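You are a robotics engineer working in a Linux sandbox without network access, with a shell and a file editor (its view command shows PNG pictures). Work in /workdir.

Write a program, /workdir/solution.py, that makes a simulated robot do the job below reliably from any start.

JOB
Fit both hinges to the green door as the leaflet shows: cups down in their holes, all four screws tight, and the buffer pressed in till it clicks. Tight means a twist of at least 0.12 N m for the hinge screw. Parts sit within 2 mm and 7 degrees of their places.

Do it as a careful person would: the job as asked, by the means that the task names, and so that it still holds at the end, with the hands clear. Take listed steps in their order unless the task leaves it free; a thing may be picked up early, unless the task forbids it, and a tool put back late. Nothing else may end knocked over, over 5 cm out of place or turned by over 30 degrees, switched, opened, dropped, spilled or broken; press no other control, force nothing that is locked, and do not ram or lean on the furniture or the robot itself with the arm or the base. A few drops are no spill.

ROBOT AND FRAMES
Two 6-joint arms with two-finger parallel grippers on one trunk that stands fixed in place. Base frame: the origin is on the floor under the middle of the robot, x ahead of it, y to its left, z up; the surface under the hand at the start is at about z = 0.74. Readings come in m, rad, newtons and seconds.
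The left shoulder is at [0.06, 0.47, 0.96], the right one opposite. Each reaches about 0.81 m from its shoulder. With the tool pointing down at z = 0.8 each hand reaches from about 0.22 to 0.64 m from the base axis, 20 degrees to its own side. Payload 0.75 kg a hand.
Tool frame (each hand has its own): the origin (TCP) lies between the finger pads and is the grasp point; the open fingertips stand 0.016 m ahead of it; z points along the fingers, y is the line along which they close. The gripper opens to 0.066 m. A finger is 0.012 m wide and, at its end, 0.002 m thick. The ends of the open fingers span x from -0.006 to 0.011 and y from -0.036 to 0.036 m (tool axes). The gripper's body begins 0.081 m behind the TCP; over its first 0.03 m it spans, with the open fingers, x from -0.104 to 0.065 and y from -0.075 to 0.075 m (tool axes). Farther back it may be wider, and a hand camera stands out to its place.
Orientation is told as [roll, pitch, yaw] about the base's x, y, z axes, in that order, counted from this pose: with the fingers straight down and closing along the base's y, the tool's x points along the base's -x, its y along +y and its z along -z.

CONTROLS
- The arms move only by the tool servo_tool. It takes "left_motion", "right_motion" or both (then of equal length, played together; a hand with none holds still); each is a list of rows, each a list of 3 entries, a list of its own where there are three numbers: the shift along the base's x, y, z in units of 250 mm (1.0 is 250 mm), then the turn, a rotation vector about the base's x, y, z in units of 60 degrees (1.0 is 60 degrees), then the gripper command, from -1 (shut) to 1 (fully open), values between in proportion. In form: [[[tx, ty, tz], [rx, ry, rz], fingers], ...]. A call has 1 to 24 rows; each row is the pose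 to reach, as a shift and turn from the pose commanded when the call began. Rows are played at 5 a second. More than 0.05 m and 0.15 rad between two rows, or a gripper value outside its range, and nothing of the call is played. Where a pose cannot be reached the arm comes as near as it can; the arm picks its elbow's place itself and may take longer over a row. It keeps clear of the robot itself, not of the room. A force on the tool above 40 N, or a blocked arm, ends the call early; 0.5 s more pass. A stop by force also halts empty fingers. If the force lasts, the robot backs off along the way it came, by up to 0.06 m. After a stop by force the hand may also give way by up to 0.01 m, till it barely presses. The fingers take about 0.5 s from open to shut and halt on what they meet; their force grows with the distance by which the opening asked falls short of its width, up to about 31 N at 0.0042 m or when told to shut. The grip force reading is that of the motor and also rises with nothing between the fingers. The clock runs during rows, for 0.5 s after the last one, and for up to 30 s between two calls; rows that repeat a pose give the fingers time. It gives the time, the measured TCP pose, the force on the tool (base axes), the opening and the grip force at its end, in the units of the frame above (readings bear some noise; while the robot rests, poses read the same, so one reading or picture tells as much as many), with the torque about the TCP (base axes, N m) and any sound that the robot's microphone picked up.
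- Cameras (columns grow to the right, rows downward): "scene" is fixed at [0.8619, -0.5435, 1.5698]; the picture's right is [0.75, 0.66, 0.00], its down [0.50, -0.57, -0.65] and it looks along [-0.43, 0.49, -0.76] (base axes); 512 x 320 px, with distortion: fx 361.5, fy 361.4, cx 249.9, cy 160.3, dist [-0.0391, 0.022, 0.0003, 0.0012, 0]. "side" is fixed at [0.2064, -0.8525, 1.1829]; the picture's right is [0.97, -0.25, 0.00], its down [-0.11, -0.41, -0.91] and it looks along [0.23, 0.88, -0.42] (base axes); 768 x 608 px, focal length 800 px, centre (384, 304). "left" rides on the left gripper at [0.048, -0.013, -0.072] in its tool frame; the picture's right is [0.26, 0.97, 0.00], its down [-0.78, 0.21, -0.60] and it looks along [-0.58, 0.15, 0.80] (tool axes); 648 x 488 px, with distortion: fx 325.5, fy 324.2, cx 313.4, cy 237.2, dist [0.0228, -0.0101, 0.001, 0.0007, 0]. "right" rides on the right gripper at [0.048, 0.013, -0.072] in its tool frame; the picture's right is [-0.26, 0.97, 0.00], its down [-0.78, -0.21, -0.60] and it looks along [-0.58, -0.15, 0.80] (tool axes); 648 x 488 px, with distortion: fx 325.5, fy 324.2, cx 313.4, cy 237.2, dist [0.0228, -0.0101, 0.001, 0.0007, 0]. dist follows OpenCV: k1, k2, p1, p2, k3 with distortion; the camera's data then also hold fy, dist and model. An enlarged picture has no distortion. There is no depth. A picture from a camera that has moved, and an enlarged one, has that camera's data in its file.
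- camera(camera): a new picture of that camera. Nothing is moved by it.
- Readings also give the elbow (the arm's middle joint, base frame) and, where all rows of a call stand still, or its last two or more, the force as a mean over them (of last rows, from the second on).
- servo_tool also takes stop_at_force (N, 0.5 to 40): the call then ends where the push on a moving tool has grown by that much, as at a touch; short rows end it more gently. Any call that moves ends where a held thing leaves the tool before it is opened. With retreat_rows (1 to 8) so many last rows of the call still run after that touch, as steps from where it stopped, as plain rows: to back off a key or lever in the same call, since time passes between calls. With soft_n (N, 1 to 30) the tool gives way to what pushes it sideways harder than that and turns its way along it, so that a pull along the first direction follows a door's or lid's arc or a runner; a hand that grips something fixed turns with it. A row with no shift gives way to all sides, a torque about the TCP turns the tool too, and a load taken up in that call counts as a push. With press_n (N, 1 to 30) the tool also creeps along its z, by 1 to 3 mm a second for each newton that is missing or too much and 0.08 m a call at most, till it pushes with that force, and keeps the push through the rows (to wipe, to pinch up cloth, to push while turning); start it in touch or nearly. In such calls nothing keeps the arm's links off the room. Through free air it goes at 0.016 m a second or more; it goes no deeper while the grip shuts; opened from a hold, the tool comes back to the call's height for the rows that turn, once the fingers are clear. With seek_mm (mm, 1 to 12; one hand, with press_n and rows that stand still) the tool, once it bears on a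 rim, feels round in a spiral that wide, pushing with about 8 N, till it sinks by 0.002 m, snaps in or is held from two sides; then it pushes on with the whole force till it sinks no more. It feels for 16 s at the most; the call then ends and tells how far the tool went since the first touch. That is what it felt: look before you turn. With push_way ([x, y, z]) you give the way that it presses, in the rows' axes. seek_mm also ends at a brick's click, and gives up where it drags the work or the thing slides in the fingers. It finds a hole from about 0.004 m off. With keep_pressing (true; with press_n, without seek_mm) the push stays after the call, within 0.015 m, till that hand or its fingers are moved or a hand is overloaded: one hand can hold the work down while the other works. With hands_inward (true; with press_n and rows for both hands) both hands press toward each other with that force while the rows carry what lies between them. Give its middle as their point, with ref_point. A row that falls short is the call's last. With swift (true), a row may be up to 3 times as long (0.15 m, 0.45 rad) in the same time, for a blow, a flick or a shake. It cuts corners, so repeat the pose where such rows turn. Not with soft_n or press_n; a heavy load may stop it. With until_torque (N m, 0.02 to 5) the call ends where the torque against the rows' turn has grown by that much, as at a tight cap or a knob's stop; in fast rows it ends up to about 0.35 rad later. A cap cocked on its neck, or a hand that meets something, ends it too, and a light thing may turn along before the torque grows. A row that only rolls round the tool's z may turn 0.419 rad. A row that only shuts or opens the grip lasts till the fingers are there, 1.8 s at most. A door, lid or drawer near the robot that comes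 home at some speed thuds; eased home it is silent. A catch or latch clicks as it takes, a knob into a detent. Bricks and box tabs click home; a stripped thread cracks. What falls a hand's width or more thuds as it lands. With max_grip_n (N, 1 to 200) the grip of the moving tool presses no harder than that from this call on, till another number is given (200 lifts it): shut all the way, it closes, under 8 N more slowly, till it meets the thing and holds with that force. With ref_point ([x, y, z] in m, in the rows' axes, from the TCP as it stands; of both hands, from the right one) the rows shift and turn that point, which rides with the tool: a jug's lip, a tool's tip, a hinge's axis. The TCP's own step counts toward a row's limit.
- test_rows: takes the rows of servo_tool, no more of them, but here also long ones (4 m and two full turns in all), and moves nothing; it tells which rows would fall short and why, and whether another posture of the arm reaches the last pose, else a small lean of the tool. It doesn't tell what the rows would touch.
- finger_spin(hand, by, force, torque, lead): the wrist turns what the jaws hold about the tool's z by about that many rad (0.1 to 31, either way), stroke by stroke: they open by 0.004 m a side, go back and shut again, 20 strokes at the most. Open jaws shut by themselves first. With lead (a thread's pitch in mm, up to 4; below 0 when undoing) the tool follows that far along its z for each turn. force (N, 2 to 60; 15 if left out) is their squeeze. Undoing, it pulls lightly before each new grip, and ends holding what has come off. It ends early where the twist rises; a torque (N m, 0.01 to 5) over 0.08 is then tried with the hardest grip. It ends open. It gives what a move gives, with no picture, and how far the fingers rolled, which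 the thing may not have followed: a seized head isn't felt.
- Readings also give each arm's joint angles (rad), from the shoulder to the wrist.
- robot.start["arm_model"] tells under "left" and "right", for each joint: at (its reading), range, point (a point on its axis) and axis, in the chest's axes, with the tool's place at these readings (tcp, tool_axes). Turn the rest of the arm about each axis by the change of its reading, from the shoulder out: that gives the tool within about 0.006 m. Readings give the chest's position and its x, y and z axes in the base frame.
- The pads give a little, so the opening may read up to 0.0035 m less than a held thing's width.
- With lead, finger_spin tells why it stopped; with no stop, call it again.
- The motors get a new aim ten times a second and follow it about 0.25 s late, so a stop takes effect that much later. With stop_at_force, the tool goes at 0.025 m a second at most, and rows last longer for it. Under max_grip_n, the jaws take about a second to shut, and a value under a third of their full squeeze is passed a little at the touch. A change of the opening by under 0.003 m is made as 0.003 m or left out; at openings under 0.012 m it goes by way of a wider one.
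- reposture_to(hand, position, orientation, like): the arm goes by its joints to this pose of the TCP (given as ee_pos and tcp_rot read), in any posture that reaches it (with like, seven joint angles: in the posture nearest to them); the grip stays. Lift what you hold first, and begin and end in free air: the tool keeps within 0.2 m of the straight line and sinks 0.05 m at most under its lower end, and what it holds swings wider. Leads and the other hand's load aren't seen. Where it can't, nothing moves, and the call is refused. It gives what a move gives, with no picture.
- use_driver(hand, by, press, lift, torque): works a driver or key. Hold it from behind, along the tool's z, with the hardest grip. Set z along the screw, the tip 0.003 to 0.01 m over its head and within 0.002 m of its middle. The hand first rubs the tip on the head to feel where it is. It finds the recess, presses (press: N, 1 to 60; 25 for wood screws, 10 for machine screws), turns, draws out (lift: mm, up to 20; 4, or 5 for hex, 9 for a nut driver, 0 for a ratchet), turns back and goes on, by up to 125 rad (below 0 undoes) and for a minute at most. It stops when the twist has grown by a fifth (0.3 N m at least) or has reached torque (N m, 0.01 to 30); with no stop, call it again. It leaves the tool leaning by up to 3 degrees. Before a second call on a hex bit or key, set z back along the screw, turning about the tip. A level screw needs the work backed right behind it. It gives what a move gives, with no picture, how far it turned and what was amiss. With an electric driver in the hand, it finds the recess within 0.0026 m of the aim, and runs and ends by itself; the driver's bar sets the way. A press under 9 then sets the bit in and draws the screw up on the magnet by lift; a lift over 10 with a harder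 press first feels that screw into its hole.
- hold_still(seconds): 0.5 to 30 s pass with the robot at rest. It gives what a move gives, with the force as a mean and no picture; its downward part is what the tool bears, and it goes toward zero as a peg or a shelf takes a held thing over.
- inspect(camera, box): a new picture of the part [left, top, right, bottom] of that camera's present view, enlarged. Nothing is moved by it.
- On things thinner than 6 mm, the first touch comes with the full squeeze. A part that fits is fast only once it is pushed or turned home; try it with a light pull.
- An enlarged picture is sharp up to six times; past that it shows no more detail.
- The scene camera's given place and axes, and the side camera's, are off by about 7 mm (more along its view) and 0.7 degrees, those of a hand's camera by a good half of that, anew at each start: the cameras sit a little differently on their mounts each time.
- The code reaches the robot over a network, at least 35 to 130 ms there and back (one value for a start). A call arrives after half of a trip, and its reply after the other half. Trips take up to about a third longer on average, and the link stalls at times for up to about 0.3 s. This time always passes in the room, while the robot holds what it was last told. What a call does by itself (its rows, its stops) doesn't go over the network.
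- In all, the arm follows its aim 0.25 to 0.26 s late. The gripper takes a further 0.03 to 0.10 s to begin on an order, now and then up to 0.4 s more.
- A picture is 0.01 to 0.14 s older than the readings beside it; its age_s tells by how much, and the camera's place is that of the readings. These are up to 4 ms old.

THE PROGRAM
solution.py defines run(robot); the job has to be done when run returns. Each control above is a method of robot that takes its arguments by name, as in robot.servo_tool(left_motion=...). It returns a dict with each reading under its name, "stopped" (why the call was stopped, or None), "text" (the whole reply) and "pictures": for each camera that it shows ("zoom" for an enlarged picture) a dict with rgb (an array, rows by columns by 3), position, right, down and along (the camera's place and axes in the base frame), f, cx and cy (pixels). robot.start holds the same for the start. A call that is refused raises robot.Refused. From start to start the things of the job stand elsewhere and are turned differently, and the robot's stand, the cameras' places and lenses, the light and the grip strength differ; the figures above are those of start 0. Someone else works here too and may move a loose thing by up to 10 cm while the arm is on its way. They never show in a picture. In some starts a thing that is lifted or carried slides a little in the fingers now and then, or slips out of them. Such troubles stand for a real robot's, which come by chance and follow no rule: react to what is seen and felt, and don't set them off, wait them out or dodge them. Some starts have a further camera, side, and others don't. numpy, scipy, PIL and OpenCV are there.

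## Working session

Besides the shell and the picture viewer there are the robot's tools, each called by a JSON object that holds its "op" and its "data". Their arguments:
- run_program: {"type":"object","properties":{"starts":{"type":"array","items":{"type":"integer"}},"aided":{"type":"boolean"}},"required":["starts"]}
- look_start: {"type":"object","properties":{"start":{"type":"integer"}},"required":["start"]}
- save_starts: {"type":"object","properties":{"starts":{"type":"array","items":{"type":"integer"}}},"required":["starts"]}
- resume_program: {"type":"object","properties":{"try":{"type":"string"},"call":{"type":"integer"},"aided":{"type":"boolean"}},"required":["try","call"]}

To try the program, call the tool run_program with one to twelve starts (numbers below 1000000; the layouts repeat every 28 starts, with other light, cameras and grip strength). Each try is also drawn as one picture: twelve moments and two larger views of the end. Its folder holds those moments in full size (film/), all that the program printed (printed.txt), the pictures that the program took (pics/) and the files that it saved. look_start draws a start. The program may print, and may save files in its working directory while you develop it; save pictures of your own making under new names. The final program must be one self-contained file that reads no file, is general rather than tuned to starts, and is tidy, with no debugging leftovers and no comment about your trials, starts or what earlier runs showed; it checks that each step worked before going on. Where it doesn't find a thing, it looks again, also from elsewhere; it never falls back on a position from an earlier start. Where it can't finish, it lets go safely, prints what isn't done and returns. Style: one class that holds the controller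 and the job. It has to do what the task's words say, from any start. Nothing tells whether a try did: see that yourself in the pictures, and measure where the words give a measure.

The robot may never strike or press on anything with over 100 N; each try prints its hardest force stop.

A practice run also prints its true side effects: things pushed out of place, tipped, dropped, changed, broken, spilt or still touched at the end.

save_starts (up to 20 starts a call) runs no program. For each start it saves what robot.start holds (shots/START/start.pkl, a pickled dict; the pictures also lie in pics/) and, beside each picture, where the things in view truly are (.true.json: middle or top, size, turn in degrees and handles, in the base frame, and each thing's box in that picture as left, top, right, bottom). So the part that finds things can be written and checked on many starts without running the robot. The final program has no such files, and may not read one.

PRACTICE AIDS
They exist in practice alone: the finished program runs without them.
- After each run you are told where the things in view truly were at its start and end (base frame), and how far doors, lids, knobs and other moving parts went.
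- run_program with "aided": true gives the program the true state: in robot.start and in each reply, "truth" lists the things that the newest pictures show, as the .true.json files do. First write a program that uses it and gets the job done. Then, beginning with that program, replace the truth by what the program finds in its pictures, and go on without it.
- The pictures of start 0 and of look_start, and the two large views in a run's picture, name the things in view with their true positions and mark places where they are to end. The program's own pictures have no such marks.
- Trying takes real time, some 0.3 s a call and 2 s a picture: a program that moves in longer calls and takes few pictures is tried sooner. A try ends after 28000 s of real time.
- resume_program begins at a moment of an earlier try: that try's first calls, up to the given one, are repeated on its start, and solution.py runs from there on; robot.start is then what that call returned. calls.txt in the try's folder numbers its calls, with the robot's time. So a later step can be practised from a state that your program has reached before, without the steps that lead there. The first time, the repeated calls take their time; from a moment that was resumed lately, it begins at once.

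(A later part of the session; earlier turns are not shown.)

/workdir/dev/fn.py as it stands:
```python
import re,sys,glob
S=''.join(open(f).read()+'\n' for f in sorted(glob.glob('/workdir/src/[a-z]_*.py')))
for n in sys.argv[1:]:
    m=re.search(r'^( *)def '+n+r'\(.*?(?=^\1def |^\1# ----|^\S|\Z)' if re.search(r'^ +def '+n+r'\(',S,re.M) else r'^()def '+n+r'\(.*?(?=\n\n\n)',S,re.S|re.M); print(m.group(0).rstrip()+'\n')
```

View /workdir/tmp/a1.png

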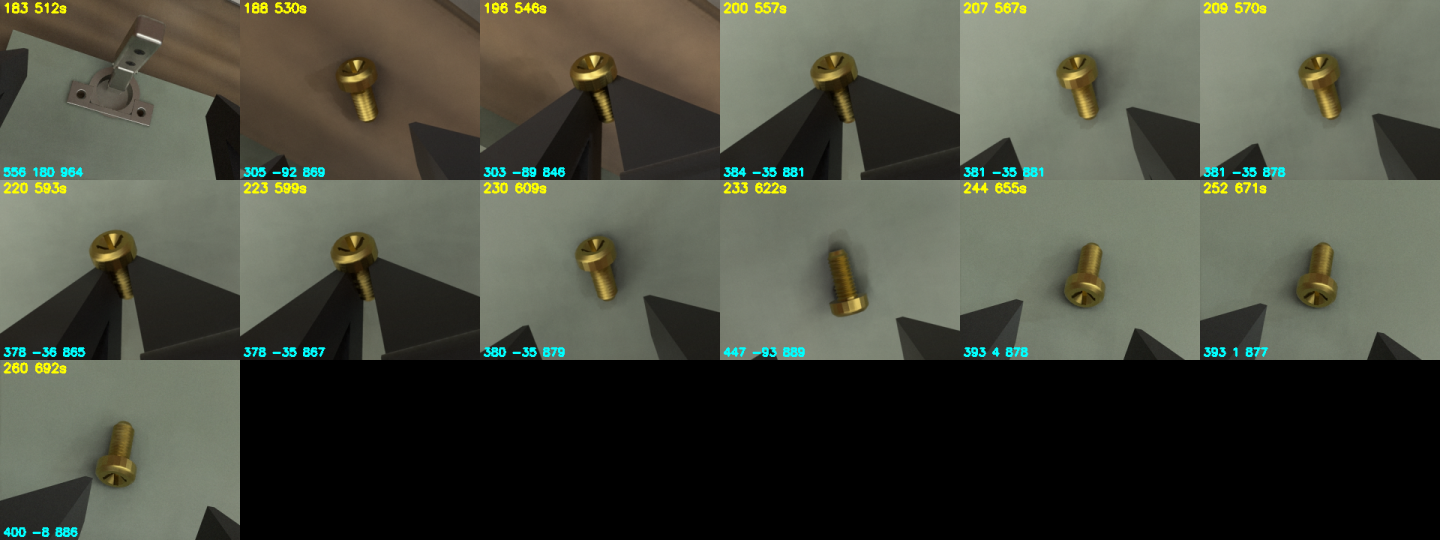

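View /workdir/tmp/a2.png

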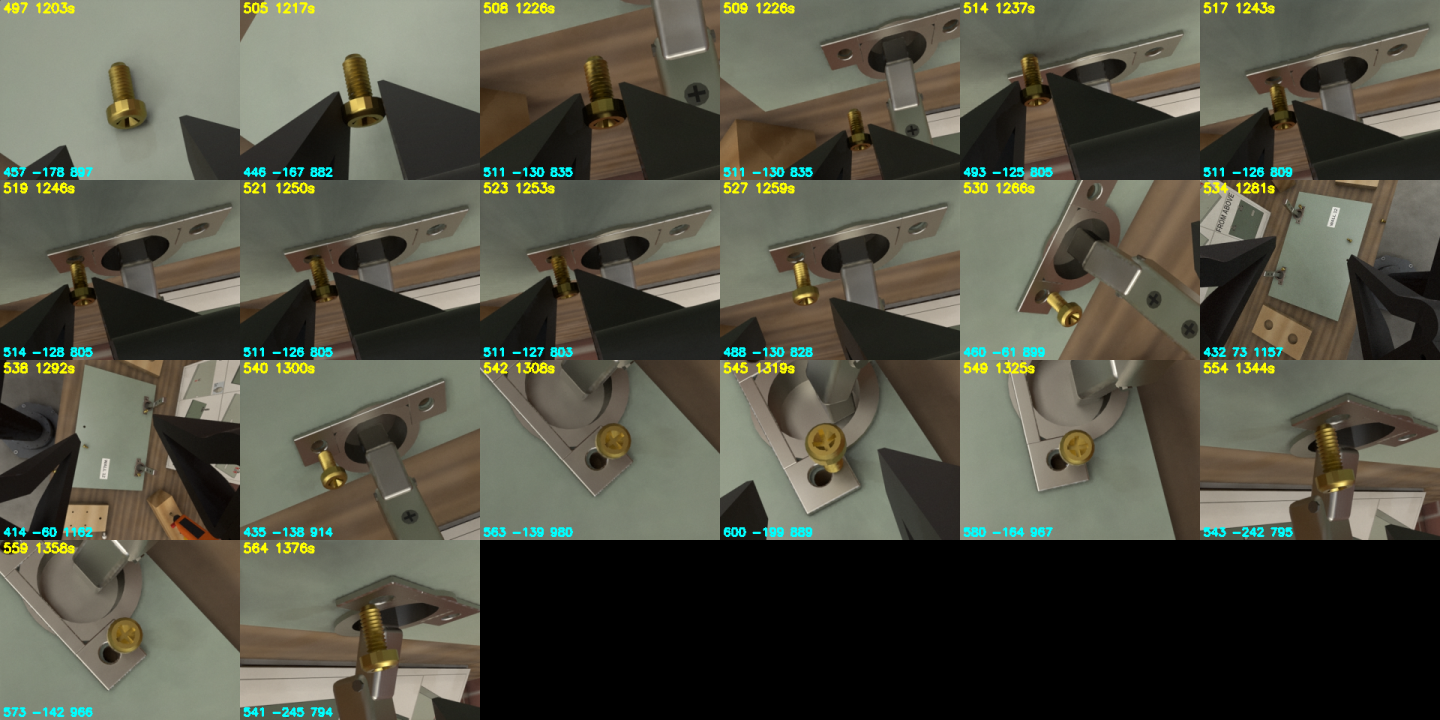

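```bash
cd /workdir; cat dev/stub.py; cat dev/exp.py; cat dev/part.sh; ls dev; sed -n 70,119p src/e_look.py; sed -n 351,378p src/e_look.py
```

```text
import sys; sys.path.insert(0,'/workdir/dev')
exec(open('/workdir/dev/exp.py').read())
from hx import *
def run(robot):
    F=Trace(robot)
    try: F.run()
    except Exception: log(traceback.format_exc()[-1200:])
    log('END',[s[0] for s in F.pending()],F.n,'calls','real %.0f'%(time.time()-F.t0),F.readings['t'],'cpu %.0f'%time.process_time(),'rss',__import__('resource').getrusage(0).ru_maxrss//1024); F.flush(); F.dump()
#!/bin/bash
# part.sh RUN FROM TO : compact log
awk -v a=$2 -v b=$3 '$1>=a && $1<=b' runs/$1*/log.txt | cut -c1-200 | sed 's/  */ /g; s/ deep / d/; s/\[ /[/g; s/ \]/]/g' | awk '/ dab | bear | shove /{printf "%s", $0; next}{print}' | cut -c1-${4:-360}
__pycache__
arm.py
astdiff.py
base.py
calib.py
door1.py
drops.txt
ed.py
edge.py
exp.py
exp_drag.py
exp_drop.py
exp_screws.py
exp_whole.py
fails.sh
fitd.py
fith.py
fk.py
fn.py
fr1.py
hx.py
ins.sh
ins2.sh
kin1.py
kin2.py
meas.py
part.sh
plan.py
plot.py
rig.py
see.py
sol.py
steps.sh
stub.py
sumlog.sh
t1.py
t10.py
t11.py
t12.py
t13.py
t14.py
t15.py
t16.py
t17.py
t18.py
t19.py
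t2.py
t20.py
t21.py
t22.py
t23.py
t24.py
t25.py
t26.py
t27.py
t28.py
t29.py
t3.py
t30.py
t31.py
t32.py
t33.py
t34.py
t35.py
t4.py
t40.py
t41.py
t42.py
t43.py
t44.py
t45.py
t46.py
t47.py
t48.py
t5.py
t6.py
t7.py
t8.py
t9.py
us.py
    def calibrate(self, passes):
        """Fit the joints' bias, the cameras' mounts and the door's pose to all views of the door."""
        spread_of = np.r_[0.02, 0.008, 0.012, 0.05, 0.03, 0.04, [0.005] * 3, [0.004] * 3]
        slop = np.diag(np.repeat([0.002, 0.0005], 3) ** 2)
        for windows in passes:
            sights = []
            for k, arm in enumerate(self.arms):
                for view in arm.views:
                    fit = track(view, DOOR, self.door.pose, np.repeat([0.04, 0.012], 3), windows, view.pose)
                    if fit.count > 60 and fit.score > 0.35:
                        values, vectors = np.linalg.eigh(fit.information @ inv(np.eye(6) + slop @ fit.information))
                        sights.append((k, view.read, inv(fit.pose) @ view.pose,
                                       (vectors * np.sqrt(np.maximum(values, 0))).T))
            if any(sum(sight[0] == k for sight in sights) < 2 for k in (0, 1)):
                raise RuntimeError("the door's edges are not seen well enough")

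            def door(x):
                return shift(x[24:26], TABLE + BOARD) @ rz(x[26])

            def misses(x):
                rows = []
                for k, read, camera, weights in sights:
                    arm, own = self.arms[k], x[12 * k:12 * k + 12]
                    eye = forward(arm.side, read + own[:6]) @ twist(own[6:]) @ arm.camera
                    miss = weights @ untwist(inv(eye) @ door(x) @ camera)
                    size = miss @ miss / 9 + 1e-9
                    rows.append(miss * np.sqrt(np.log1p(size) / size))
                return np.concatenate(rows + [x[:12] / spread_of, x[12:24] / spread_of])

            guess = np.hstack([np.r_[arm.bias, untwist(arm.mount)] for arm in self.arms]
                              + [self.door.pose[:2, 3], heading(self.door.pose)])
            x = least_squares(misses, guess, x_scale=0.01, ftol=1e-4).x
            self.door.pose = door(x)
            for arm, own in zip(self.arms, (x[:12], x[12:24])):
                arm.bias, arm.mount = own[:6], twist(own[6:])
                for view in arm.views:
                    self.place_picture(arm, view)

    def first_sight(self):
        """From the views taken so far: the table's colour, the door, and a first calibration."""
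        for arm in self.arms:
            arm.tint = table_tint(arm.views, [arm.side])
            for view in arm.views:
                view.tint = arm.tint
        score, pose = stamp(self.views(), "green",
                            *face((-0.13, -0.1985, BOARD), (0.13, 0.1985, BOARD)), circle(72)[:36] - np.pi / 2)
        if score < 0.3:
            raise RuntimeError("the door is not in sight")
        self.door = new(DOOR, pose @ shift(0, 0, BOARD))
        self.calibrate([(50, 35, 20, 10, 5, 3), (16, 8, 4, 2), (5, 3, 1.5)])
    def survey(self):
        """Look the table over, calibrate both arms on the door, and find all the parts."""
        self.unseen, self.things = unseen(0.26), []
        for arm in self.arms:
            arm.views, arm.bias, arm.mount = [], np.zeros(6), np.eye(4)
            self.park(arm)
        overview = self.overview()
        for arm in self.arms:
            for x, y, azimuth, tilt, roll in SURVEY:
                self.add_view(arm, [x, y * arm.side, TABLE], 0.42, [tilt], [azimuth], roll)
        self.first_sight()
        self.find_furniture(overview)
        self.unseen = unseen(0.09)
        for arm in self.arms[::-1]:
            for x, y, tilt, roll in CLOSER:
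                self.add_view(arm, carry(self.door.pose, [x, y * arm.side, 0]), 0.3, [tilt, tilt - 10, tilt + 10],
                              range(-90, 1, 15), roll)
        self.calibrate([(16, 8, 4, 2), (5, 3, 1.5)])
        self.align_furniture()
        self.find_driver(self.views() + [overview])
        self.find(HINGE, 2)
        self.unseen = None
        self.find(SCREW, 4)
        self.find(BUFFER, 1)
        self.surveyed = True
        for arm in self.arms:
            arm.views = []
```

```bash
cd /workdir; cat dev/hx.py | cut -c1-260; cat src/d_motion.py
```

```text
import pickle,time,json,glob,traceback,os
from sol import *
import sol
np.set_printoptions(linewidth=200,suppress=True,precision=2)
def sheet(ims,name='a',cols=4,w=384):
    ims=[cv2.resize(np.ascontiguousarray(i if i.ndim==3 else np.dstack([i]*3)),(w,int(round(w*ims[0].shape[0]/ims[0].shape[1]))),interpolation=cv2.INTER_AREA) for i in ims]
    while len(ims)%cols: ims.append(ims[0]*0)
    cv2.imwrite('/workdir/tmp/'+name+'.png',np.vstack([np.hstack(ims[i:i+cols]) for i in range(0,len(ims),cols)])[...,::-1])
def log(*a):
    with open('log.txt','a') as f: print(*a,file=f)
def save(n,o): pickle.dump(o,open(n+'.pkl','wb'))
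def load(n): return pickle.load(open(n,'rb'))
def start_no(): return int(os.getcwd().split('start')[-1])
def truths(s):
    th={}
    for f in glob.glob(f'/workdir/shots/{s%28}/pics/*.true.json'):
        for t in json.load(open(f))['things']: th[(t['name'],tuple(t['centre']))]=t
    return list(th.values())
def offline(V):
    F=Fitter.__new__(Fitter); F.things=[]; F.table=F.door=F.unseen=None; F.rng=np.random.default_rng(0)
    F.arms=[Record(name=n,side=s,bias=np.zeros(6),mount=np.eye(4),camera=CAMERA[n],zero=np.zeros(6),views=v,held=None,opening=OPEN,trim=np.zeros(6),sense=0) for (n,s),v in zip(SIDES.items(),V)]; return F
def draw(p,kind,T,im=None,col=(255,0,0)):
    im=p.rgb.copy() if im is None else im
    for u in edges(p,kind,T)[1]:
        if abs(u).max()<3000: cv2.circle(im,tuple(u.round().astype(int).tolist()),1,col,-1)
    return im
def true_pose(t):
    c=np.array(t['centre']); n=t['name']
    if n=='concealed hinge': K,A=HINGE,rz((t['yaw']+90)*DEG)@ry(t['tilt']*DEG)
    elif n=='hinge screw': K,A=SCREW,rz(t['yaw']*DEG)@ry(t['tilt']*DEG)
    elif n=='door buffer': K,A=BUFFER,rz(t['yaw']*DEG)@ry(t['tilt']*DEG)
    elif n=='electric cross screwdriver': return DRIVER,shift(c-[0,0,.153])@rz((t['yaw']+90)*DEG)
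    elif n=='hinge block': return HINGE_BLOCK,shift(c[:2],TABLE)@rz((t['yaw']+90)*DEG)
    elif n=='screw block': return SCREW_BLOCK,shift(c[:2],TABLE)@rz((t['yaw']+90)*DEG)
    elif n=='wall unit door': return DOOR,shift(c[:2],TABLE+BOARD)@rz((t['yaw']+90)*DEG)
    else: return None,None
    return K,shift(c-carry(A,K.middle))@A
class Dev(Fitter):
    """harness: remembers truths and pictures"""
    def __init__(s,robot):
        s.th={}; s.dabs=[]; s.pics=[]; s.n=0; super().__init__(robot); s.t0=time.time()
    def call(s,c,**a):
        r=super().call(c,**a); s.n+=1; s.why=(r.get('stopped'),r.get('left_width'),r.get('right_width'))
        if c=='inspect' and 'truth' in r: s.now=r['truth']
        return r
    def picture(s,arm,point=None,size=None):
        p=super().picture(arm,point,size); s.pics.append(p); p.truth=getattr(s,'now',[]); p.point=point; p.arm=arm.name; p.n=s.n; return p
    def err(s,thing,truth=None):
        c=[(norm(carry(T,K.middle)-carry(thing.pose,K.middle)),T,t) for t in (truth or s.pics[-1].truth) for K,T in [true_pose(t)] if K is thing.kind]
        if not c: return 'no truth'
        d,T,t=min(c,key=lambda c:c[0]); K=thing.kind
        ang=np.arccos(np.clip(T[:3,2]@thing.pose[:3,2],-1,1))/DEG
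        return '%s d=%s axis %.1f yaw %.1f (tilt %s)'%(K.name,((carry(thing.pose,K.middle)-carry(T,K.middle))*1e3).round(1),ang,((heading(thing.pose)-heading(T))/DEG+180)%360-180,t['tilt'])
    def dump(s,name='state'):
        for a in s.arms: a.views=[]
        save(name,Record(arms=s.arms,things=s.things,door=s.door,driver=s.driver,block=s.block,n=s.n,dabs=s.dabs,drawn=s.drawn,table=s.table))
def relink(S):
    K={k.name:k for k in (DOOR,HINGE,SCREW,BUFFER,DRIVER,TOOL_BLOCK,HINGE_BLOCK,SCREW_BLOCK,LEAFLET)}
    for t in S.things+[S.door]: t.kind=K[t.kind.name]; t.tried=[]; t.lost=getattr(t,'lost',False); t.fast=getattr(t,'fast',False); t.stranded=False
    return S
import functools
def traced(cls,*names):
    for n in names:
        def mk(f,n):
            def g(s,*a,**k):
                r=f(s,*a,**k); getattr(s,'on_'+n)(r,*a,**k); return r
            return g
        setattr(cls,n,mk(getattr(cls,n),n))
def mm(v): return (np.asarray(v)*1e3).round(1)
class Trace(Dev):
    verbose=True
    def lg(s,*a): log('%3d'%s.n,*a)
    def tag(s,*items):
        s.pics[-1].over=getattr(s.pics[-1],'over',[])+[(k.name,T) for k,T in items if T is not None]
    def on_examine(s,r,arm,thing,point,*a,**k):
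        s.tag((thing.kind,thing.pose))
        if not r or s.unseen is None and len(s.things)>11: s.lg('examine',thing.kind.name,mm(point).round(),r,'%.2f'%thing.score)
    def refine(s,p,thing):
        T=thing.pose; r=super().refine(p,thing); s.tag((thing.kind,thing.pose)); m=thing.kind.middle
        s.lg('refine',thing.kind.name,r,'%.2f'%thing.score,'moved %.0f axis %.0f spin %.0f'%(1e3*norm(carry(T,m)-carry(thing.pose,m)),angle_between(T,thing.pose)/DEG,heading(inv(T)@thing.pose)/DEG),'pic',len(s.pics)-1); return r
    def on_check_hold(s,r,arm,*a):
        s.tag((arm.held.kind,s.pics[-1].tool@arm.grip.hold)); x=untwist(shift(-arm.grip.point)@arm.grip.hold@arm.grip.tool@shift(arm.grip.point))
        s.lg('hold',r,'%.2f'%arm.held.score,'w %.1f'%(s.width(arm)*1e3),(x[:3]/DEG).round(1),mm(x[3:]),'' if arm.grip.fine else 'ROUGH','pic',len(s.pics)-1)
    def on_fit_door(s,r,*a,**k): s.tag((DOOR,s.door.pose)); s.lg('door',r,'%.2f'%s.door.score,mm(s.door.pose[:2,3]),'%.2f'%(heading(s.door.pose)/DEG)+s.__dict__.pop('turn',''),'pic',len(s.pics)-1)
    def on_fit_hole(s,r,*a): s.on_fit_door(r)
    def on_choose_grip(s,r,thing,fg): arm,g,T,q=r; s.lg('grip',thing.kind.name,arm.name,'fine' if g.fine else 'rough','z',g.tool[:3,2].round(2),'x',g.tool[:3,0].round(1),'q',q.round(1))
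    def on_dab(s,r,arm,goal,point,way=None,deep=0,**k):
        s.dabs.append((arm.name,goal,np.array(point),way,deep,k.get('gain',.6),r,arm.trim.copy(),s.joints(arm),arm.held and arm.held.kind.name,s.n))
        if s.verbose: s.lg('   dab',mm(r),'deep',deep,s.readings.get('sounds') or '')
    def on_fingers(s,r,arm,opening,*a):
        if opening==0 and not arm.held: s.lg('   shut w %.1f'%(s.width(arm)*1e3))
    def on_servo(s,r,arm,*a,**k):
        if not r: s.lg('SHORT',[l for l in s.readings['text'].split('\n') if 'reach' in l],s.joints(arm).round(2))
    def on_take_aim(s,r,arm,*a): s.lg('take_aim',arm.jolted)
    def on_find_driver(s,r,*a):
        s.tag((DRIVER,s.driver.pose),(BLOCK_ALONE,s.block.pose)); s.lg('driver %.2f block %.2f'%(s.driver.score,s.block.score),s.err(s.driver),'block turn %.1f'%((heading(s.block.pose)-heading(s.driver.pose))/DEG),'pic',len(s.pics)-1)
    def on_spot_driver(s,r,*a): s.lg('spot',mm(r[:2,3]))
    def on_survey(s,r): s.lg('survey',[s.err(t,truths(start_no())) for t in s.things+[s.door] if t.kind.flat or t.kind is HINGE])
    def on_set_down(s,r,arm,*a): s.lg('set down')
    def tr(s,name,near):
        c=[t for t in s.pics[-1].truth if t['name']==name]
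        return min(((t['centre'],t['tilt']) for t in c),key=lambda t:norm(np.array(t[0])-near),default=None)
    def on_tip_over(s,r,arm,hole,*a): s.lg('tip',None if r is None else mm(r),s.tr('hinge screw' if arm.held.kind is SCREW else 'door buffer',s.tool(arm)[:3,3]))
    def on_stands(s,r,arm,t,*a): s.tag((t.kind,t.pose)); s.lg('stands',r,'%.2f'%t.score,s.tr('hinge screw' if t.kind is SCREW else 'door buffer',t.pose[:3,3]),'pic',len(s.pics)-1)
    def on_aim_bit(s,r,arm,t):
        T=s.pics[-1].tool@arm.grip.hold; s.tag((BIT,T),(SCREW,t.pose)); s.lg('aim',r,'bit %.2f screw %.2f'%(s.driver.score,t.score),mm(T[:3,3]-carry(t.pose,RECESS)),'pic',len(s.pics)-1)
    def on_bear_down(s,r,arm,goal,point,force,*a):
        if s.verbose: s.lg('   bear',force,'sank %.1f'%(r*1e3),mm(offset(goal,s.tool(arm),point)[:3]),'F',s.readings[arm.name+'_wrist_force'],s.readings[arm.name+'_ft_torque'][2],*[l for l in s.readings['text'].split('\n') if 'heard' in l.lower()])
    def on_push(s,r,arm,goal,point,force,*a,**k):
        if force<0: s.lg('   pull',force,mm(offset(goal,s.tool(arm),point)),'F',s.readings[arm.name+'_wrist_force'],s.readings[arm.name+'_ft_torque'])
        if getattr(s,'pl',None): s.lg('   plough',mm(offset(s.pl[0],s.tool(arm),point)[:3]),'lead',mm((goal-s.pl[0])[:3,3]),'F',s.readings[arm.name+'_wrist_force'])
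    def plough(s,arm,goal,point,way,force):
        s.lg('plough',arm.name,mm(carry(goal,point)),mm(way),goal[:3,2].round(2)); s.pl=(goal,)
        try: super().plough(arm,goal,point,way,force)
        finally: s.pl=None
    def on_press_on(s,r,arm,d): s.lg('   press_on %.1f'%(d*1e3))
    def on_feel_level(s,r,arm,*a): s.lg('   level',mm(arm.bias))
    def on_shove(s,r,arm,goal): s.lg('   shove',mm(offset(goal,s.tool(arm))))
    def on_fit_flange(s,r,p,h,*a): s.tag((HINGE,h.pose)); s.turn=' hinge %.1f %s'%(heading(h.seat)/DEG,[t['yaw']+90 for t in p.truth if t['name']=='wall unit door' or t['name']=='concealed hinge' and norm(t['centre']-h.pose[:3,3])<.06])
    def on_seated(s,r,h,cup,*a): s.tag((HINGE,h.pose)); e=getattr(h,'error',np.zeros(6)); s.lg('seated',r,'%.2f'%h.score,(e[:3]/DEG).round(1),mm(e[3:]),[ (t['centre'],t['yaw'],t['tilt']) for t in s.pics[-1].truth if t['name'] in ('concealed hinge','wall unit d
    def report(s,e): s.lg('FAIL',e,'|',s.why if 'left the' in str(e) else '' if isinstance(e,RuntimeError) else traceback.format_exc()[-900:])
    def follow(s,arm,path):
        st=Record(path=np.array(path),q0=s.joints(arm),side=arm.side,balls=s.balls(arm),boxes=s.obstacles(),n=s.n)
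        try: return super().follow(arm,path)
        except RuntimeError as e:
            st.q1=s.joints(arm); st.text=s.readings['text']; save('stop%d'%s.n,st); raise
    def attempt(s,m,*a):
        if s.n>getattr(s,"limit",1100): sol.TRIES=0; raise SystemError('call limit')
        s.lg('STEP',next((p[0] for p in s.pending() if p[1]==m),''),m.__name__,'t=%.0f real=%.0f'%(s.readings['t'],time.time()-s.t0))
        r=super().attempt(m,*a); s.flush(); return r
    def flush(s):
        for i,p in enumerate(s.pics):
            if p is not None and not getattr(p,'stored',0):
                p.stored=1; q=Record(**{**vars(p),'cache':{}}); q.rgb=cv2.imencode('.jpg',p.rgb,[1,95])[1]; save('p%03d'%i,q)
            if p is not None and i<len(s.pics)-2: s.pics[i]=None
    def restore(s,path):
        S=relink(load(path)); lens=[a.lens for a in s.arms]
        s.arms,s.things,s.door,s.driver,s.block,s.n=S.arms,S.things,S.door,S.driver,S.block,S.n; s.drawn=getattr(S,'drawn',s.drawn)
    def __init__(s,robot):
        if 'left' not in robot.start.get('pictures',{}): robot.start.setdefault('pictures',{}).update(left=None,right=None)
        super().__init__(robot); sol.print=lambda *a: s.report(a[1]) if len(a)>1 else None
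    def check(s,name):
        pics,s.pics=s.pics,[]; s.dump(name); s.pics=pics; s.lg('CHECKPOINT',name)
traced(Trace,'fit_hole','press_on','push','shove','fit_flange','find_driver','spot_driver','survey','fingers','servo','take_aim','examine','check_hold','fit_door','choose_grip','dab','set_down','seated','tip_over','stands','aim_bit','bear_down')
def pic(run,i):
    p=load(glob.glob(f'/workdir/runs/{run}*')[0]+'/p%03d.pkl'%i); p.rgb=cv2.imdecode(p.rgb,1); return p
def show(run,idx,cols=4,w=480):
    K={k.name:k for k in (DOOR,HINGE,SCREW,BUFFER,DRIVER,BIT,TOOL_BLOCK,BLOCK_ALONE)}; ims=[]
    for i in idx:
        r,i=i if isinstance(i,tuple) else (run,i)
        p=pic(r,i); im=p.rgb.copy()
        for (n,T),c in zip(getattr(p,'over',[])[::-1],((255,0,0),(0,0,255),(0,255,255))): draw(p,K[n],T,im,c)
        cv2.putText(im,str(i),(5,30),0,1,(255,255,0),2); ims.append(im)
    sheet(ims,cols=cols,w=w)
def revive(run,name='state'):
    S=relink(load(glob.glob(f'/workdir/runs/{run}*')[0]+f'/{name}.pkl'))
    F=offline([[],[]]); F.arms,F.things,F.door,F.driver,F.block,F.unseen=S.arms,S.things,S.door,S.driver,S.block,None
    F.joints=lambda arm:PARKED; return F
# ----------------------------------------------------------------------------------- the job

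class Fitter:
    """Drives the two arms and does the job.  A step that fails raises RuntimeError.

    Of each arm it learns: bias, the error of the joints' readings; mount, that of the camera's place; zero, that
    of the pose reading; and trim, what has to be added to the motors' aim near the present pose.
    """

    def __init__(self, robot):
        self.robot, self.readings = robot, dict(robot.start)
        self.rng = np.random.default_rng(0)
        self.table = self.door = self.driver = self.block = self.unseen = None
        self.things, self.drawn = [], np.zeros(3)
        self.surveyed, self.heard, self.failures = False, set(), Counter()
        self.arms = [Record(name=name, side=side, lens=robot.start["pictures"][name], views=[], tint=None,
                            bias=np.zeros(6), mount=np.eye(4), zero=np.zeros(6), trim=np.zeros(6), sense=0,
                            opening=OPEN, held=None, grip=None, stroke=None, parked=False, jolted=False)
                     for name, side in SIDES.items()]
        for arm in self.arms:                             # a camera may sit farther along its view than usual
            usual, given = self.read_pose(arm) @ CAMERA[arm.name], camera_pose(arm.lens)
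            arm.camera = CAMERA[arm.name] @ shift(0, 0, (given - usual)[2, 3] / min(given[2, 2], -0.5))
            arm.command = forward(arm.side, self.motor_aim(arm, self.joints(arm)))

    # ---- readings

    def call(self, control, **arguments):
        try:
            reply = getattr(self.robot, control)(**arguments)
        except self.robot.Refused as refusal:
            raise RuntimeError(f"{control} was refused: {refusal}") from refusal
        self.readings.update(reply)
        self.heard |= {sound for sound in ("click", "snap") if sound in reply["text"].partition("heard:")[2]}
        return reply

    def read_pose(self, arm):
        """The tool's pose by the motors, less the small constant error of that reading."""
        attitude = Rotation.from_euler("xyz", self.readings[arm.name + "_tcp_rot"]).as_rotvec()
        return shift(self.readings[arm.name + "_ee_pos"] + arm.zero[:3]) @ turn(arm.zero[3:]) @ turn(attitude) @ DOWN

    def joints(self, arm):
        """True joint angles; the pose reading refines the coarser angle readings."""
        joints = np.delete(self.readings[arm.name + "_joint angles"], 2)
        weights = np.repeat([1e4, 2e3], 3)
        jac = jacobian(arm.side, joints) * weights[:, None]
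        error = offset(forward(arm.side, joints), self.read_pose(arm)) * weights
        return joints + np.linalg.solve(jac.T @ jac + np.eye(6) / 0.002 ** 2, jac.T @ error) + arm.bias

    def tool(self, arm):
        return forward(arm.side, self.joints(arm))

    def width(self, arm):
        return self.readings[arm.name + "_width"]

    # ---- moving

    def weight(self, arm, joints):
        return gravity(arm.side, joints, arm.held.kind.mass if arm.held else 0)

    def friction(self, arm, joints):
        """By how much each joint stays behind its aim."""
        return MM * (np.array([5, 2, 2.5, 3, 3, 4]) + [0, 1.6, 1.6, 0, 0, 0] * abs(self.weight(arm, joints)))

    def motor_aim(self, arm, joints):
        """What to ask of the soft joints so that they come to rest at these true angles."""
        return joints - arm.bias - GIVE * self.weight(arm, joints) + arm.trim

    def last_aim(self, arm):
        return nearest(arm.side, arm.command, self.joints(arm) - arm.bias)

    def play(self, arm, aims):
        """Send motor aims, one a row, with rows put in where a step would be too long; returns whether all ran."""
        last, poses = self.last_aim(arm), []
        for aim in aims:
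            for count in range(2, 99):
                part = forward(arm.side, np.linspace(last, aim, count))
                if all(norm(step[:3]) < 0.04 and norm(step[3:]) < 0.12 for step in map(offset, part, part[1:])):
                    break
            poses.extend(part[1:])
            last = aim
        return all(self.servo(arm, poses[first:first + 24]) for first in range(0, len(poses), 24))

    def servo(self, arm, poses, **options):
        """Command some poses and watch over the load; returns whether the arm could take them all."""
        steps = [offset(arm.command, pose) for pose in poses]
        rows = [[(s[:3] / 0.25).tolist(), (s[3:] / (60 * DEG)).tolist(), 2 * arm.opening / OPEN - 1] for s in steps]
        reply = self.call("servo_tool", **{arm.name + "_motion": rows}, **options)
        stopped, short = reply["stopped"], "out of reach" in reply["text"]
        arm.command, arm.jolted = poses[-1], arm.jolted or short or bool(stopped)
        if stopped:
            arm.command = self.read_pose(arm)
        elif short:
            arm.command = forward(arm.side, self.motor_aim(arm, self.joints(arm)))
        if arm.held and (self.width(arm) < 0.4 * arm.grip.width or "left the tool" in (stopped or "")):
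            thing, arm.held = arm.held, None
            pose = self.tool(arm) @ arm.grip.hold
            thing.pose, thing.lost = shift(0, 0, -self.gap(thing.kind, pose)) @ pose, True
            raise RuntimeError(f"the {thing.kind.name} left the fingers")
        if stopped:
            raise RuntimeError(f"the {arm.name} arm was stopped: {stopped}")
        return not short

    def fingers(self, arm, opening, force=FIRMLY):
        if opening != arm.opening:
            arm.opening = opening
            self.servo(arm, [arm.command] * 4, max_grip_n=force)

    def ease_grip(self, arm):
        """Hold a small thing only lightly from now on, lest it shoot off if it is squeezed out."""
        self.servo(arm, [arm.command], max_grip_n=LIGHTLY)

    def follow(self, arm, path):
        arm.parked = False
        return self.play(arm, [self.motor_aim(arm, joints) for joints in [*path, path[-1]]])

    def line(self, arm, goal, step=0.015):
        """Move the tool in a straight line."""
        path, start = [self.joints(arm)], self.tool(arm)
        way = offset(start, goal)
        count = int(max(norm(way[:3]) / step, norm(way[3:]) / 0.06)) + 1
        for part in np.arange(1, count + 1) / count:
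            pose = shift(start[:3, 3] + way[:3] * part) @ turn(way[3:] * part) @ shift(-start[:3, 3]) @ start
            path.append(nearest(arm.side, pose, path[-1]))
        if abs(np.diff(path, axis=0)).max() > 0.5 or path[-1][2] < ELBOW_SET + 0.1 or not self.follow(arm, path[1:]):
            raise RuntimeError(f"a straight move is out of the {arm.name} arm's reach")

    def obstacles(self, *but):
        things = [thing for thing in [self.door, self.unseen, *self.things] if thing
                  and not any(thing is other for other in (*but, *(arm.held for arm in self.arms)))]
        return [(thing.pose @ pose, half) for thing in things for pose, half in thing.kind.boxes]

    def balls(self, arm):
        if not arm.held:
            return hand_balls(arm.opening)
        load = carry(arm.grip.hold, arm.held.kind.hull)
        return np.vstack([hand_balls(arm.grip.width), np.c_[load, np.zeros(len(load))]])

    def risk(self, arm, joints):
        """How bad a drop would be from each posture: least from low down, and far from the edges of door and table."""
        kind, middle = arm.held.kind, self.door.pose[0, 3] - 0.02 - self.drawn[0] / 2
        load = spread(forward(arm.side, joints) @ arm.grip.hold, kind.hull)
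        height = load[..., 2].min(-1) - TABLE - BOARD - 0.35 * kind.size
        return 2 + ((load[..., 0].mean(-1) - middle) / 0.1) ** 2 + (height / 0.05) ** 2

    def travel(self, arm, goal, opening=OPEN):
        """Go to a posture by a free path, with the other arm out of the way; empty fingers end so far open."""
        for other in self.arms:
            if other is not arm and goal is not PARKED:
                self.park(other)
        if not arm.held and opening < arm.opening:
            self.fingers(arm, opening)
        balls, boxes, arm.trim, arm.sense = self.balls(arm), self.obstacles(), np.zeros(6), 0

        def room(joints):
            return clearance(arm.side, joints, balls, boxes)

        for _ in range(4):
            roomy = passable(np.array([self.joints(arm), goal]), room)
            corners = route(self.joints(arm), goal, roomy, self.rng)
            if corners is None:
                raise RuntimeError(f"the {arm.name} arm finds no free way")
            if arm.held:
                corners = safer(corners, roomy, lambda joints: self.risk(arm, joints), self.rng)
            self.follow(arm, paced(arm.side, corners, balls, room))
            arrived = abs(self.joints(arm) - goal).max() < 0.15
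            if arm.jolted:
                self.take_aim(arm, goal if arrived else self.joints(arm))
            if arrived:
                return self.fingers(arm, arm.opening if arm.held else opening)
        raise RuntimeError(f"the {arm.name} arm does not reach its posture")

    def take_aim(self, arm, joints):
        """Command the posture that the arm has outright, so that its commanded pose is known again."""
        aim = self.motor_aim(arm, joints)
        pose = forward(arm.side, aim)
        with suppress(RuntimeError):
            reply = self.call("reposture_to", hand=arm.name, position=pose[:3, 3].tolist(),
                              orientation=Rotation.from_matrix((pose @ DOWN)[:3, :3]).as_euler("xyz").tolist(),
                              like=np.insert(aim, 2, 0).tolist())
            arm.jolted = bool(reply["stopped"])
            arm.command = self.read_pose(arm) if arm.jolted else pose

    def park(self, arm):
        if not arm.parked:
            self.travel(arm, PARKED)
            arm.parked = True

    def dab(self, arm, goal, point, way=-UP, deep=0.0, gain=0.6):
        """Draw straight back a little and come at a pose afresh, then aim deeper if told to.

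        Every joint arrives from the same side each time, so that its friction repeats, and
        the arm's trim learns from the miss.  Returns by how much the tool's point missed.
        """
        joints = nearest(arm.side, goal, self.joints(arm))
        weights = np.repeat([1, 0.05], 3)
        jac = jacobian(arm.side, joints, point) * weights[:, None]
        cure = np.linalg.solve(jac.T @ jac + 0.012 ** 2 * np.eye(6), jac.T) * weights
        ahead = cure[:, :3] @ way
        arm.sense = np.where(ahead + 0.2 * arm.sense > -0.15, 1, -1)
        lag = arm.sense * self.friction(arm, joints)
        aim = self.motor_aim(arm, joints) + lag
        clear = self.last_aim(arm) - 0.008 * ahead - 2 * lag * (abs(ahead) > 0.15)
        back = aim - 0.005 * ahead - 2 * lag - 0.003 * arm.sense
        depths = np.r_[-0.004, -0.004, -0.002, np.linspace(0, deep, 1 + int(np.ceil(deep / 0.003)))]
        self.play(arm, [clear, clear, back, back] + [aim + ahead * depth for depth in depths])
        arm.stroke = aim + ahead * deep, ahead
        error = offset(self.tool(arm), goal, point)
        miss = -error[:3]
        if deep:
            error[:3] -= way * (error[:3] @ way)
        arm.trim = arm.trim + gain * cure @ error
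        return miss

    def press_on(self, arm, depth):
        """Go on from the end of the last dab, every joint in the sense that it had."""
        aim, ahead = arm.stroke
        self.play(arm, [aim + ahead * depth * part for part in (0.5, 1, 1)])

    def settle(self, arm, goal, point, way=-UP, tries=3):
        """Learn the arm's trim for a pose in free air; returns whether the arm gets there."""
        for gain in (1, 0.7, 0.5, 0.4)[:tries]:
            miss = norm(self.dab(arm, goal, point, way, gain=gain))
            if miss < 0.8 * MM:
                break
        return miss < 5 * MM

    def arrive(self, arm, goal, point, way, deep):
        """Dab at a pose until the point lands close to it; returns False if something is in the way."""
        blocked = 0
        for tried in range(6):
            miss = self.dab(arm, goal, point, way, deep)
            blocked = (blocked + 1) * (miss @ way < -4.5 * MM)
            if blocked > 1 or not blocked and norm(miss - (deep > 0) * way * (miss @ way)) < (1.2 + tried / 4) * MM:
                break
        return not blocked

    def push(self, arm, goal, point, force, rows=3):
        """Hold a pose while the joints' give presses the point down with about this force."""
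        joints = nearest(arm.side, goal, self.joints(arm))
        aim = self.motor_aim(arm, joints) - GIVE * jacobian(arm.side, joints, point)[2] * force
        last = self.last_aim(arm)
        self.play(arm, [*np.linspace(last, aim, int(abs(aim - last).max() / 0.015) + 2)[1:]] + [aim] * rows)

    def bear_down(self, arm, goal, point, force, rows=3):
        """Push straight down in line with a pose, from the height that the point has; returns how far it sank."""
        before = carry(self.tool(arm), point)[2]
        self.push(arm, shift(0, 0, before - carry(goal, point)[2]) @ goal, point, force, rows)
        return before - carry(self.tool(arm), point)[2]

    def shove(self, arm, goal):
        """Move the tool to a pose that is a few mm away, without drawing back first."""
        joints = self.joints(arm)
        step = nearest(arm.side, goal, joints) - joints
        aim = self.motor_aim(arm, joints + step)
        self.play(arm, [aim] + [aim + np.clip(step / 0.002, -1, 1) * self.friction(arm, joints)] * 3)

    def plough(self, arm, goal, point, way, force):
        """Move the tool's point along a way, pressing down and aiming ever farther ahead while it is held back."""
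        along, lead = way / norm(way), 0 * UP
        self.push(arm, goal, point, force, rows=1)
        for _ in range(int(norm(way) / 0.008) + 12):
            rest = way - offset(goal, self.tool(arm), point)[:3]
            if rest @ along < 0.002:
                break
            lead = lead + along * min(rest @ along, 0.008) + np.clip((rest - along * (rest @ along)) / 2, -0.003, 0.003)
            lead[2] = max(lead[2], -0.008)
            self.push(arm, shift(lead) @ goal, point, force, rows=1)
        self.push(arm, shift(-0.004 * along) @ self.tool(arm), point, 0)

    def rise(self, arm, height):
        self.line(arm, shift(0, 0, height) @ self.tool(arm))

    def postures(self, arm, tools, balls, boxes, room=(0.003, 0.014), near=None):
        """Best posture and its cost for each run of tool poses (last axis but two) in a stack."""
        joints, cost = inverse(arm.side, tools)
        cost = cost.mean(-1) / 2 + cost[..., 0] / 2
        cost[abs(joints - joints[..., :1, :]).max((-1, -2)) > 0.7] = np.inf
        usable = np.isfinite(cost)
        if usable.any():
            space = np.hstack([clearance(arm.side, part, balls, boxes).min(-1)
                               for part in np.array_split(joints[usable], usable.sum() // 500 + 1)])
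            cost[usable] += shortfall(space, room[1], room[0])
        near = self.joints(arm) if near is None else near
        cost += 0.06 * abs(joints[..., 0, :] - near).sum(-1) + 0.08 * abs(joints[..., 0, 3])
        return np.where((cost[0] <= cost[1])[..., None, None], *joints), cost.min(0)
```

```bash
cd /workdir; for d in runs/06[4-9]* runs/07*; do s=${d##*start}; [ -f $d/state.pkl ] && echo -n "$d(L$((s%28))) "; done; echo; grep -n "DRIVER = " -A22 src/b_shapes.py; grep -n "def grips\|def rolled\|def runs\|def stances\|^SPOTS\|^REGRIP\|^TRIES\|^STEPS\|^PATIENCE\|^SEARCHES\|^DRAW" src/*.py; python dev/fn.py rolled runs stances; grep -n "SCREW = " -A22 src/b_shapes.py
```

```text
runs/064_start174(L6) runs/064_start200(L4) runs/064_start204(L8) runs/064_start206(L10) runs/064_start215(L19) runs/064_start221(L25) runs/065_start225(L1) runs/065_start227(L3) runs/065_start229(L5) runs/065_start231(L7) runs/065_start233(L9) runs/065_start236(L12) runs/066_start252(L0) runs/066_start254(L2) runs/066_start263(L11) runs/066_start265(L13) runs/066_start267(L15) runs/066_start270(L18) runs/067_start291(L11) runs/067_start293(L13) runs/067_start294(L14) runs/067_start298(L18) runs/067_start300(L20) runs/067_start301(L21) runs/069_start1021(L13) runs/069_start1023(L15) runs/069_start310(L2) runs/069_start314(L6) runs/069_start316(L8) runs/069_start328(L20) 
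189:DRIVER = shape(
190-    "driver", "any",
191-    [cuboid((-21, 21), (-21, 21), (112.3, 220.4), 5.5), lathe((7.5, 86), (15, 100), (15, 112.3)),
192-     cuboid((-31.3, 21), (-3.7, 3.7), (98, 106)), lathe((0.8, 0), (3.1, 6), (3.1, 86), sides=12)],
193-    [(MM * np.array([[-13.5, y, 125.4], [13.5, y, 125.4], [13.5, y, 190.5], [-13.5, y, 190.5]]),
194-      np.array([0, y / 21, 0])) for y in (-21, 21)],
195-    spacing=2 * MM, middle=(0, 0, 150), rests=[ry(90 * DEG), rx(90 * DEG), rx(-90 * DEG)], leanings=[], places={0: 0},
196-    spins=both_ways(0, 5, 12, 24), round=False, mass=0.37, lift=0.03, back=0.05, wobble=0.09, reach=2, least=0.42,
197-    grips=[grip for spin, cost in ((0, 0), (90, 0.5)) for flip in (1, -1)
198-           for lean, more in ((55, 1), (65, 0.25), (75, 0), (85, 0.6), (95, 0.6), (110, 0.6), (125, 0.6))
199-           for grip in pinches([shift(0, 0, 0.15) @ rz(spin * DEG)],
200-                               both_ways(lean), 42, 66, 6, (flip,), cost + more)])
201-
202-HANDLE = lathe(*((17, z) for z in range(114, 220, 20)), sides=8)          # points within the driver's handle
203-BIT = shape("bit", "any", DRIVER.parts, spacing=0.8 * MM, flat=True)      # for close views of the driver's front
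204-FLANGE = shape("flange", "any", HINGE.parts, HINGE.marks, 0.8 * MM, flat=True)
205-HOLE = shape("hole", "any", [lathe((4, -0.05), (4, 0), sides=32)], spacing=0.4 * MM)
206-EDGE = shape("edge", "green", DOOR.parts, spacing=MM, flat=True)
207-RIM = Record(planes=[ConvexHull(carry(shift(-0.005, 0, 0), lathe((36, -2), (36, 4)))).equations])
208-BLOCK_ALONE = shape("block", "any", [cuboid((-35, 35), (-137, 53), (-6, 64))], [(lathe((5, 64)), UP)], spacing=2 * MM)
209-TOOL_BLOCK = shape("tool block", "tan", BLOCK_ALONE.parts + [lathe((16, 64), (16, 190), at=(0, -84), sides=8)],
210-                   spacing=1)                             # with the hand driver that stands in it
211-HINGE_BLOCK = shape("hinge block", "tan", [cuboid((-100, 100), (-55, 55), (0, 18))],
src/b_shapes.py:222:TRIES, STEPS = 12, 150                                    # failures allowed in each step of the job; steps in all
src/b_shapes.py:223:PATIENCE = 5400                                           # seconds after which no further step is begun
src/b_shapes.py:224:SEARCHES = 4                                              # vain searches before a thing is given up
src/b_shapes.py:226:DRAW = 0.09                                               # lift that frees the driver from its block and the hinges
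src/b_shapes.py:228:REGRIP = 2.5                                              # cost of laying a thing down and taking it again
src/b_shapes.py:233:SPOTS = [(x, y) for x in (-0.09, -0.04, 0.02) for y in (-0.16, -0.11, -0.06, 0, 0.05, 0.11, 0.16)
src/b_shapes.py:285:def rolled(pose, degrees=range(0, 360, 15)):
src/b_shapes.py:289:def stances(thing):
src/b_shapes.py:305:def runs(kind, tools, lift):
def rolled(pose, degrees=range(0, 360, 15)):
    return np.array([pose @ rz(angle * DEG) for angle in degrees])

def runs(kind, tools, lift):
    """For each tool pose at a thing: that pose, the pose drawn back, and the pose lifted."""
    return np.stack([shift(0, 0, 0.004) @ tools, shift(0, 0, 0.004) @ tools @ shift(0, 0, -kind.back),
                     shift(0, 0, lift) @ tools], -3)

def stances(thing):
    """Poses in which a thing may be gripped: one that stands turns into the closing fingers."""
    pose = canonical(thing.kind, thing.pose)
    spins = np.array(thing.kind.spins if abs(pose[2, 2]) > 0.95 else [0])
    return rolled(pose, spins), (not thing.kind.round) * abs(spins) / 15

171:SCREW = shape(
172-    "screw", "brass", [lathe((5.5, 13), (5.5, 15.8), (4.3, 17)), lathe((2.2, 0), (2.9, 0.9), (2.9, 13))],
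173-    spacing=0.7 * MM, rests=[ry(76.7 * DEG), ry(np.pi)], leanings=[np.eye(4)], places={0: 0}, spins=range(0, 360, 15),
174-    round=True, mass=0, lift=0.025, back=0.035, wobble=0.2, reach=0.6, least=0.45,
175-    mouth=(-0.0028, 0.0007), sink=0.0013,
176-    grips=pinches([shift(0, 0, 0.0145)], range(32, 53, 5), 10, 24, 13, (-1,), slant=0.011)
177-    + pinches([shift(0, 0, 0.0145) @ rx(skew * DEG) for skew in both_ways(14)],
178-              range(32, 53, 5), 10, 24, 13, (-1,), 0.8, slant=0.011)
179-    + any_way(9, ry(76.7 * DEG), 12.5, 27, 13.5) + by_the_stem(4.5))
180-
181-BUFFER = shape(
182-    "buffer", "white", [lathe((8, 9.5), (8, 16.5), (5.8, 20)), lathe((3, 0), (4, 2), (4, 9.5))],
183-    spacing=0.9 * MM, rests=[ry(90 * DEG), ry(np.pi)], leanings=[np.eye(4)], places={0: 0}, spins=range(0, 360, 15),
184-    round=True, mass=0, lift=0.025, back=0.035, wobble=0.2, reach=0.6, least=0.45,
185-    mouth=(-0.012, -0.0018), sink=0.004,
186-    grips=pinches([shift(0, 0, 0.014)], range(35, 71, 5), 14, 28, 12, (-1,), slant=0.002)
187-    + any_way(11, ry(90 * DEG), 15, 30, 12) + by_the_stem(6.5))
188-
189-DRIVER = shape(
190-    "driver", "any",
191-    [cuboid((-21, 21), (-21, 21), (112.3, 220.4), 5.5), lathe((7.5, 86), (15, 100), (15, 112.3)),
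192-     cuboid((-31.3, 21), (-3.7, 3.7), (98, 106)), lathe((0.8, 0), (3.1, 6), (3.1, 86), sides=12)],
193-    [(MM * np.array([[-13.5, y, 125.4], [13.5, y, 125.4], [13.5, y, 190.5], [-13.5, y, 190.5]]),
```

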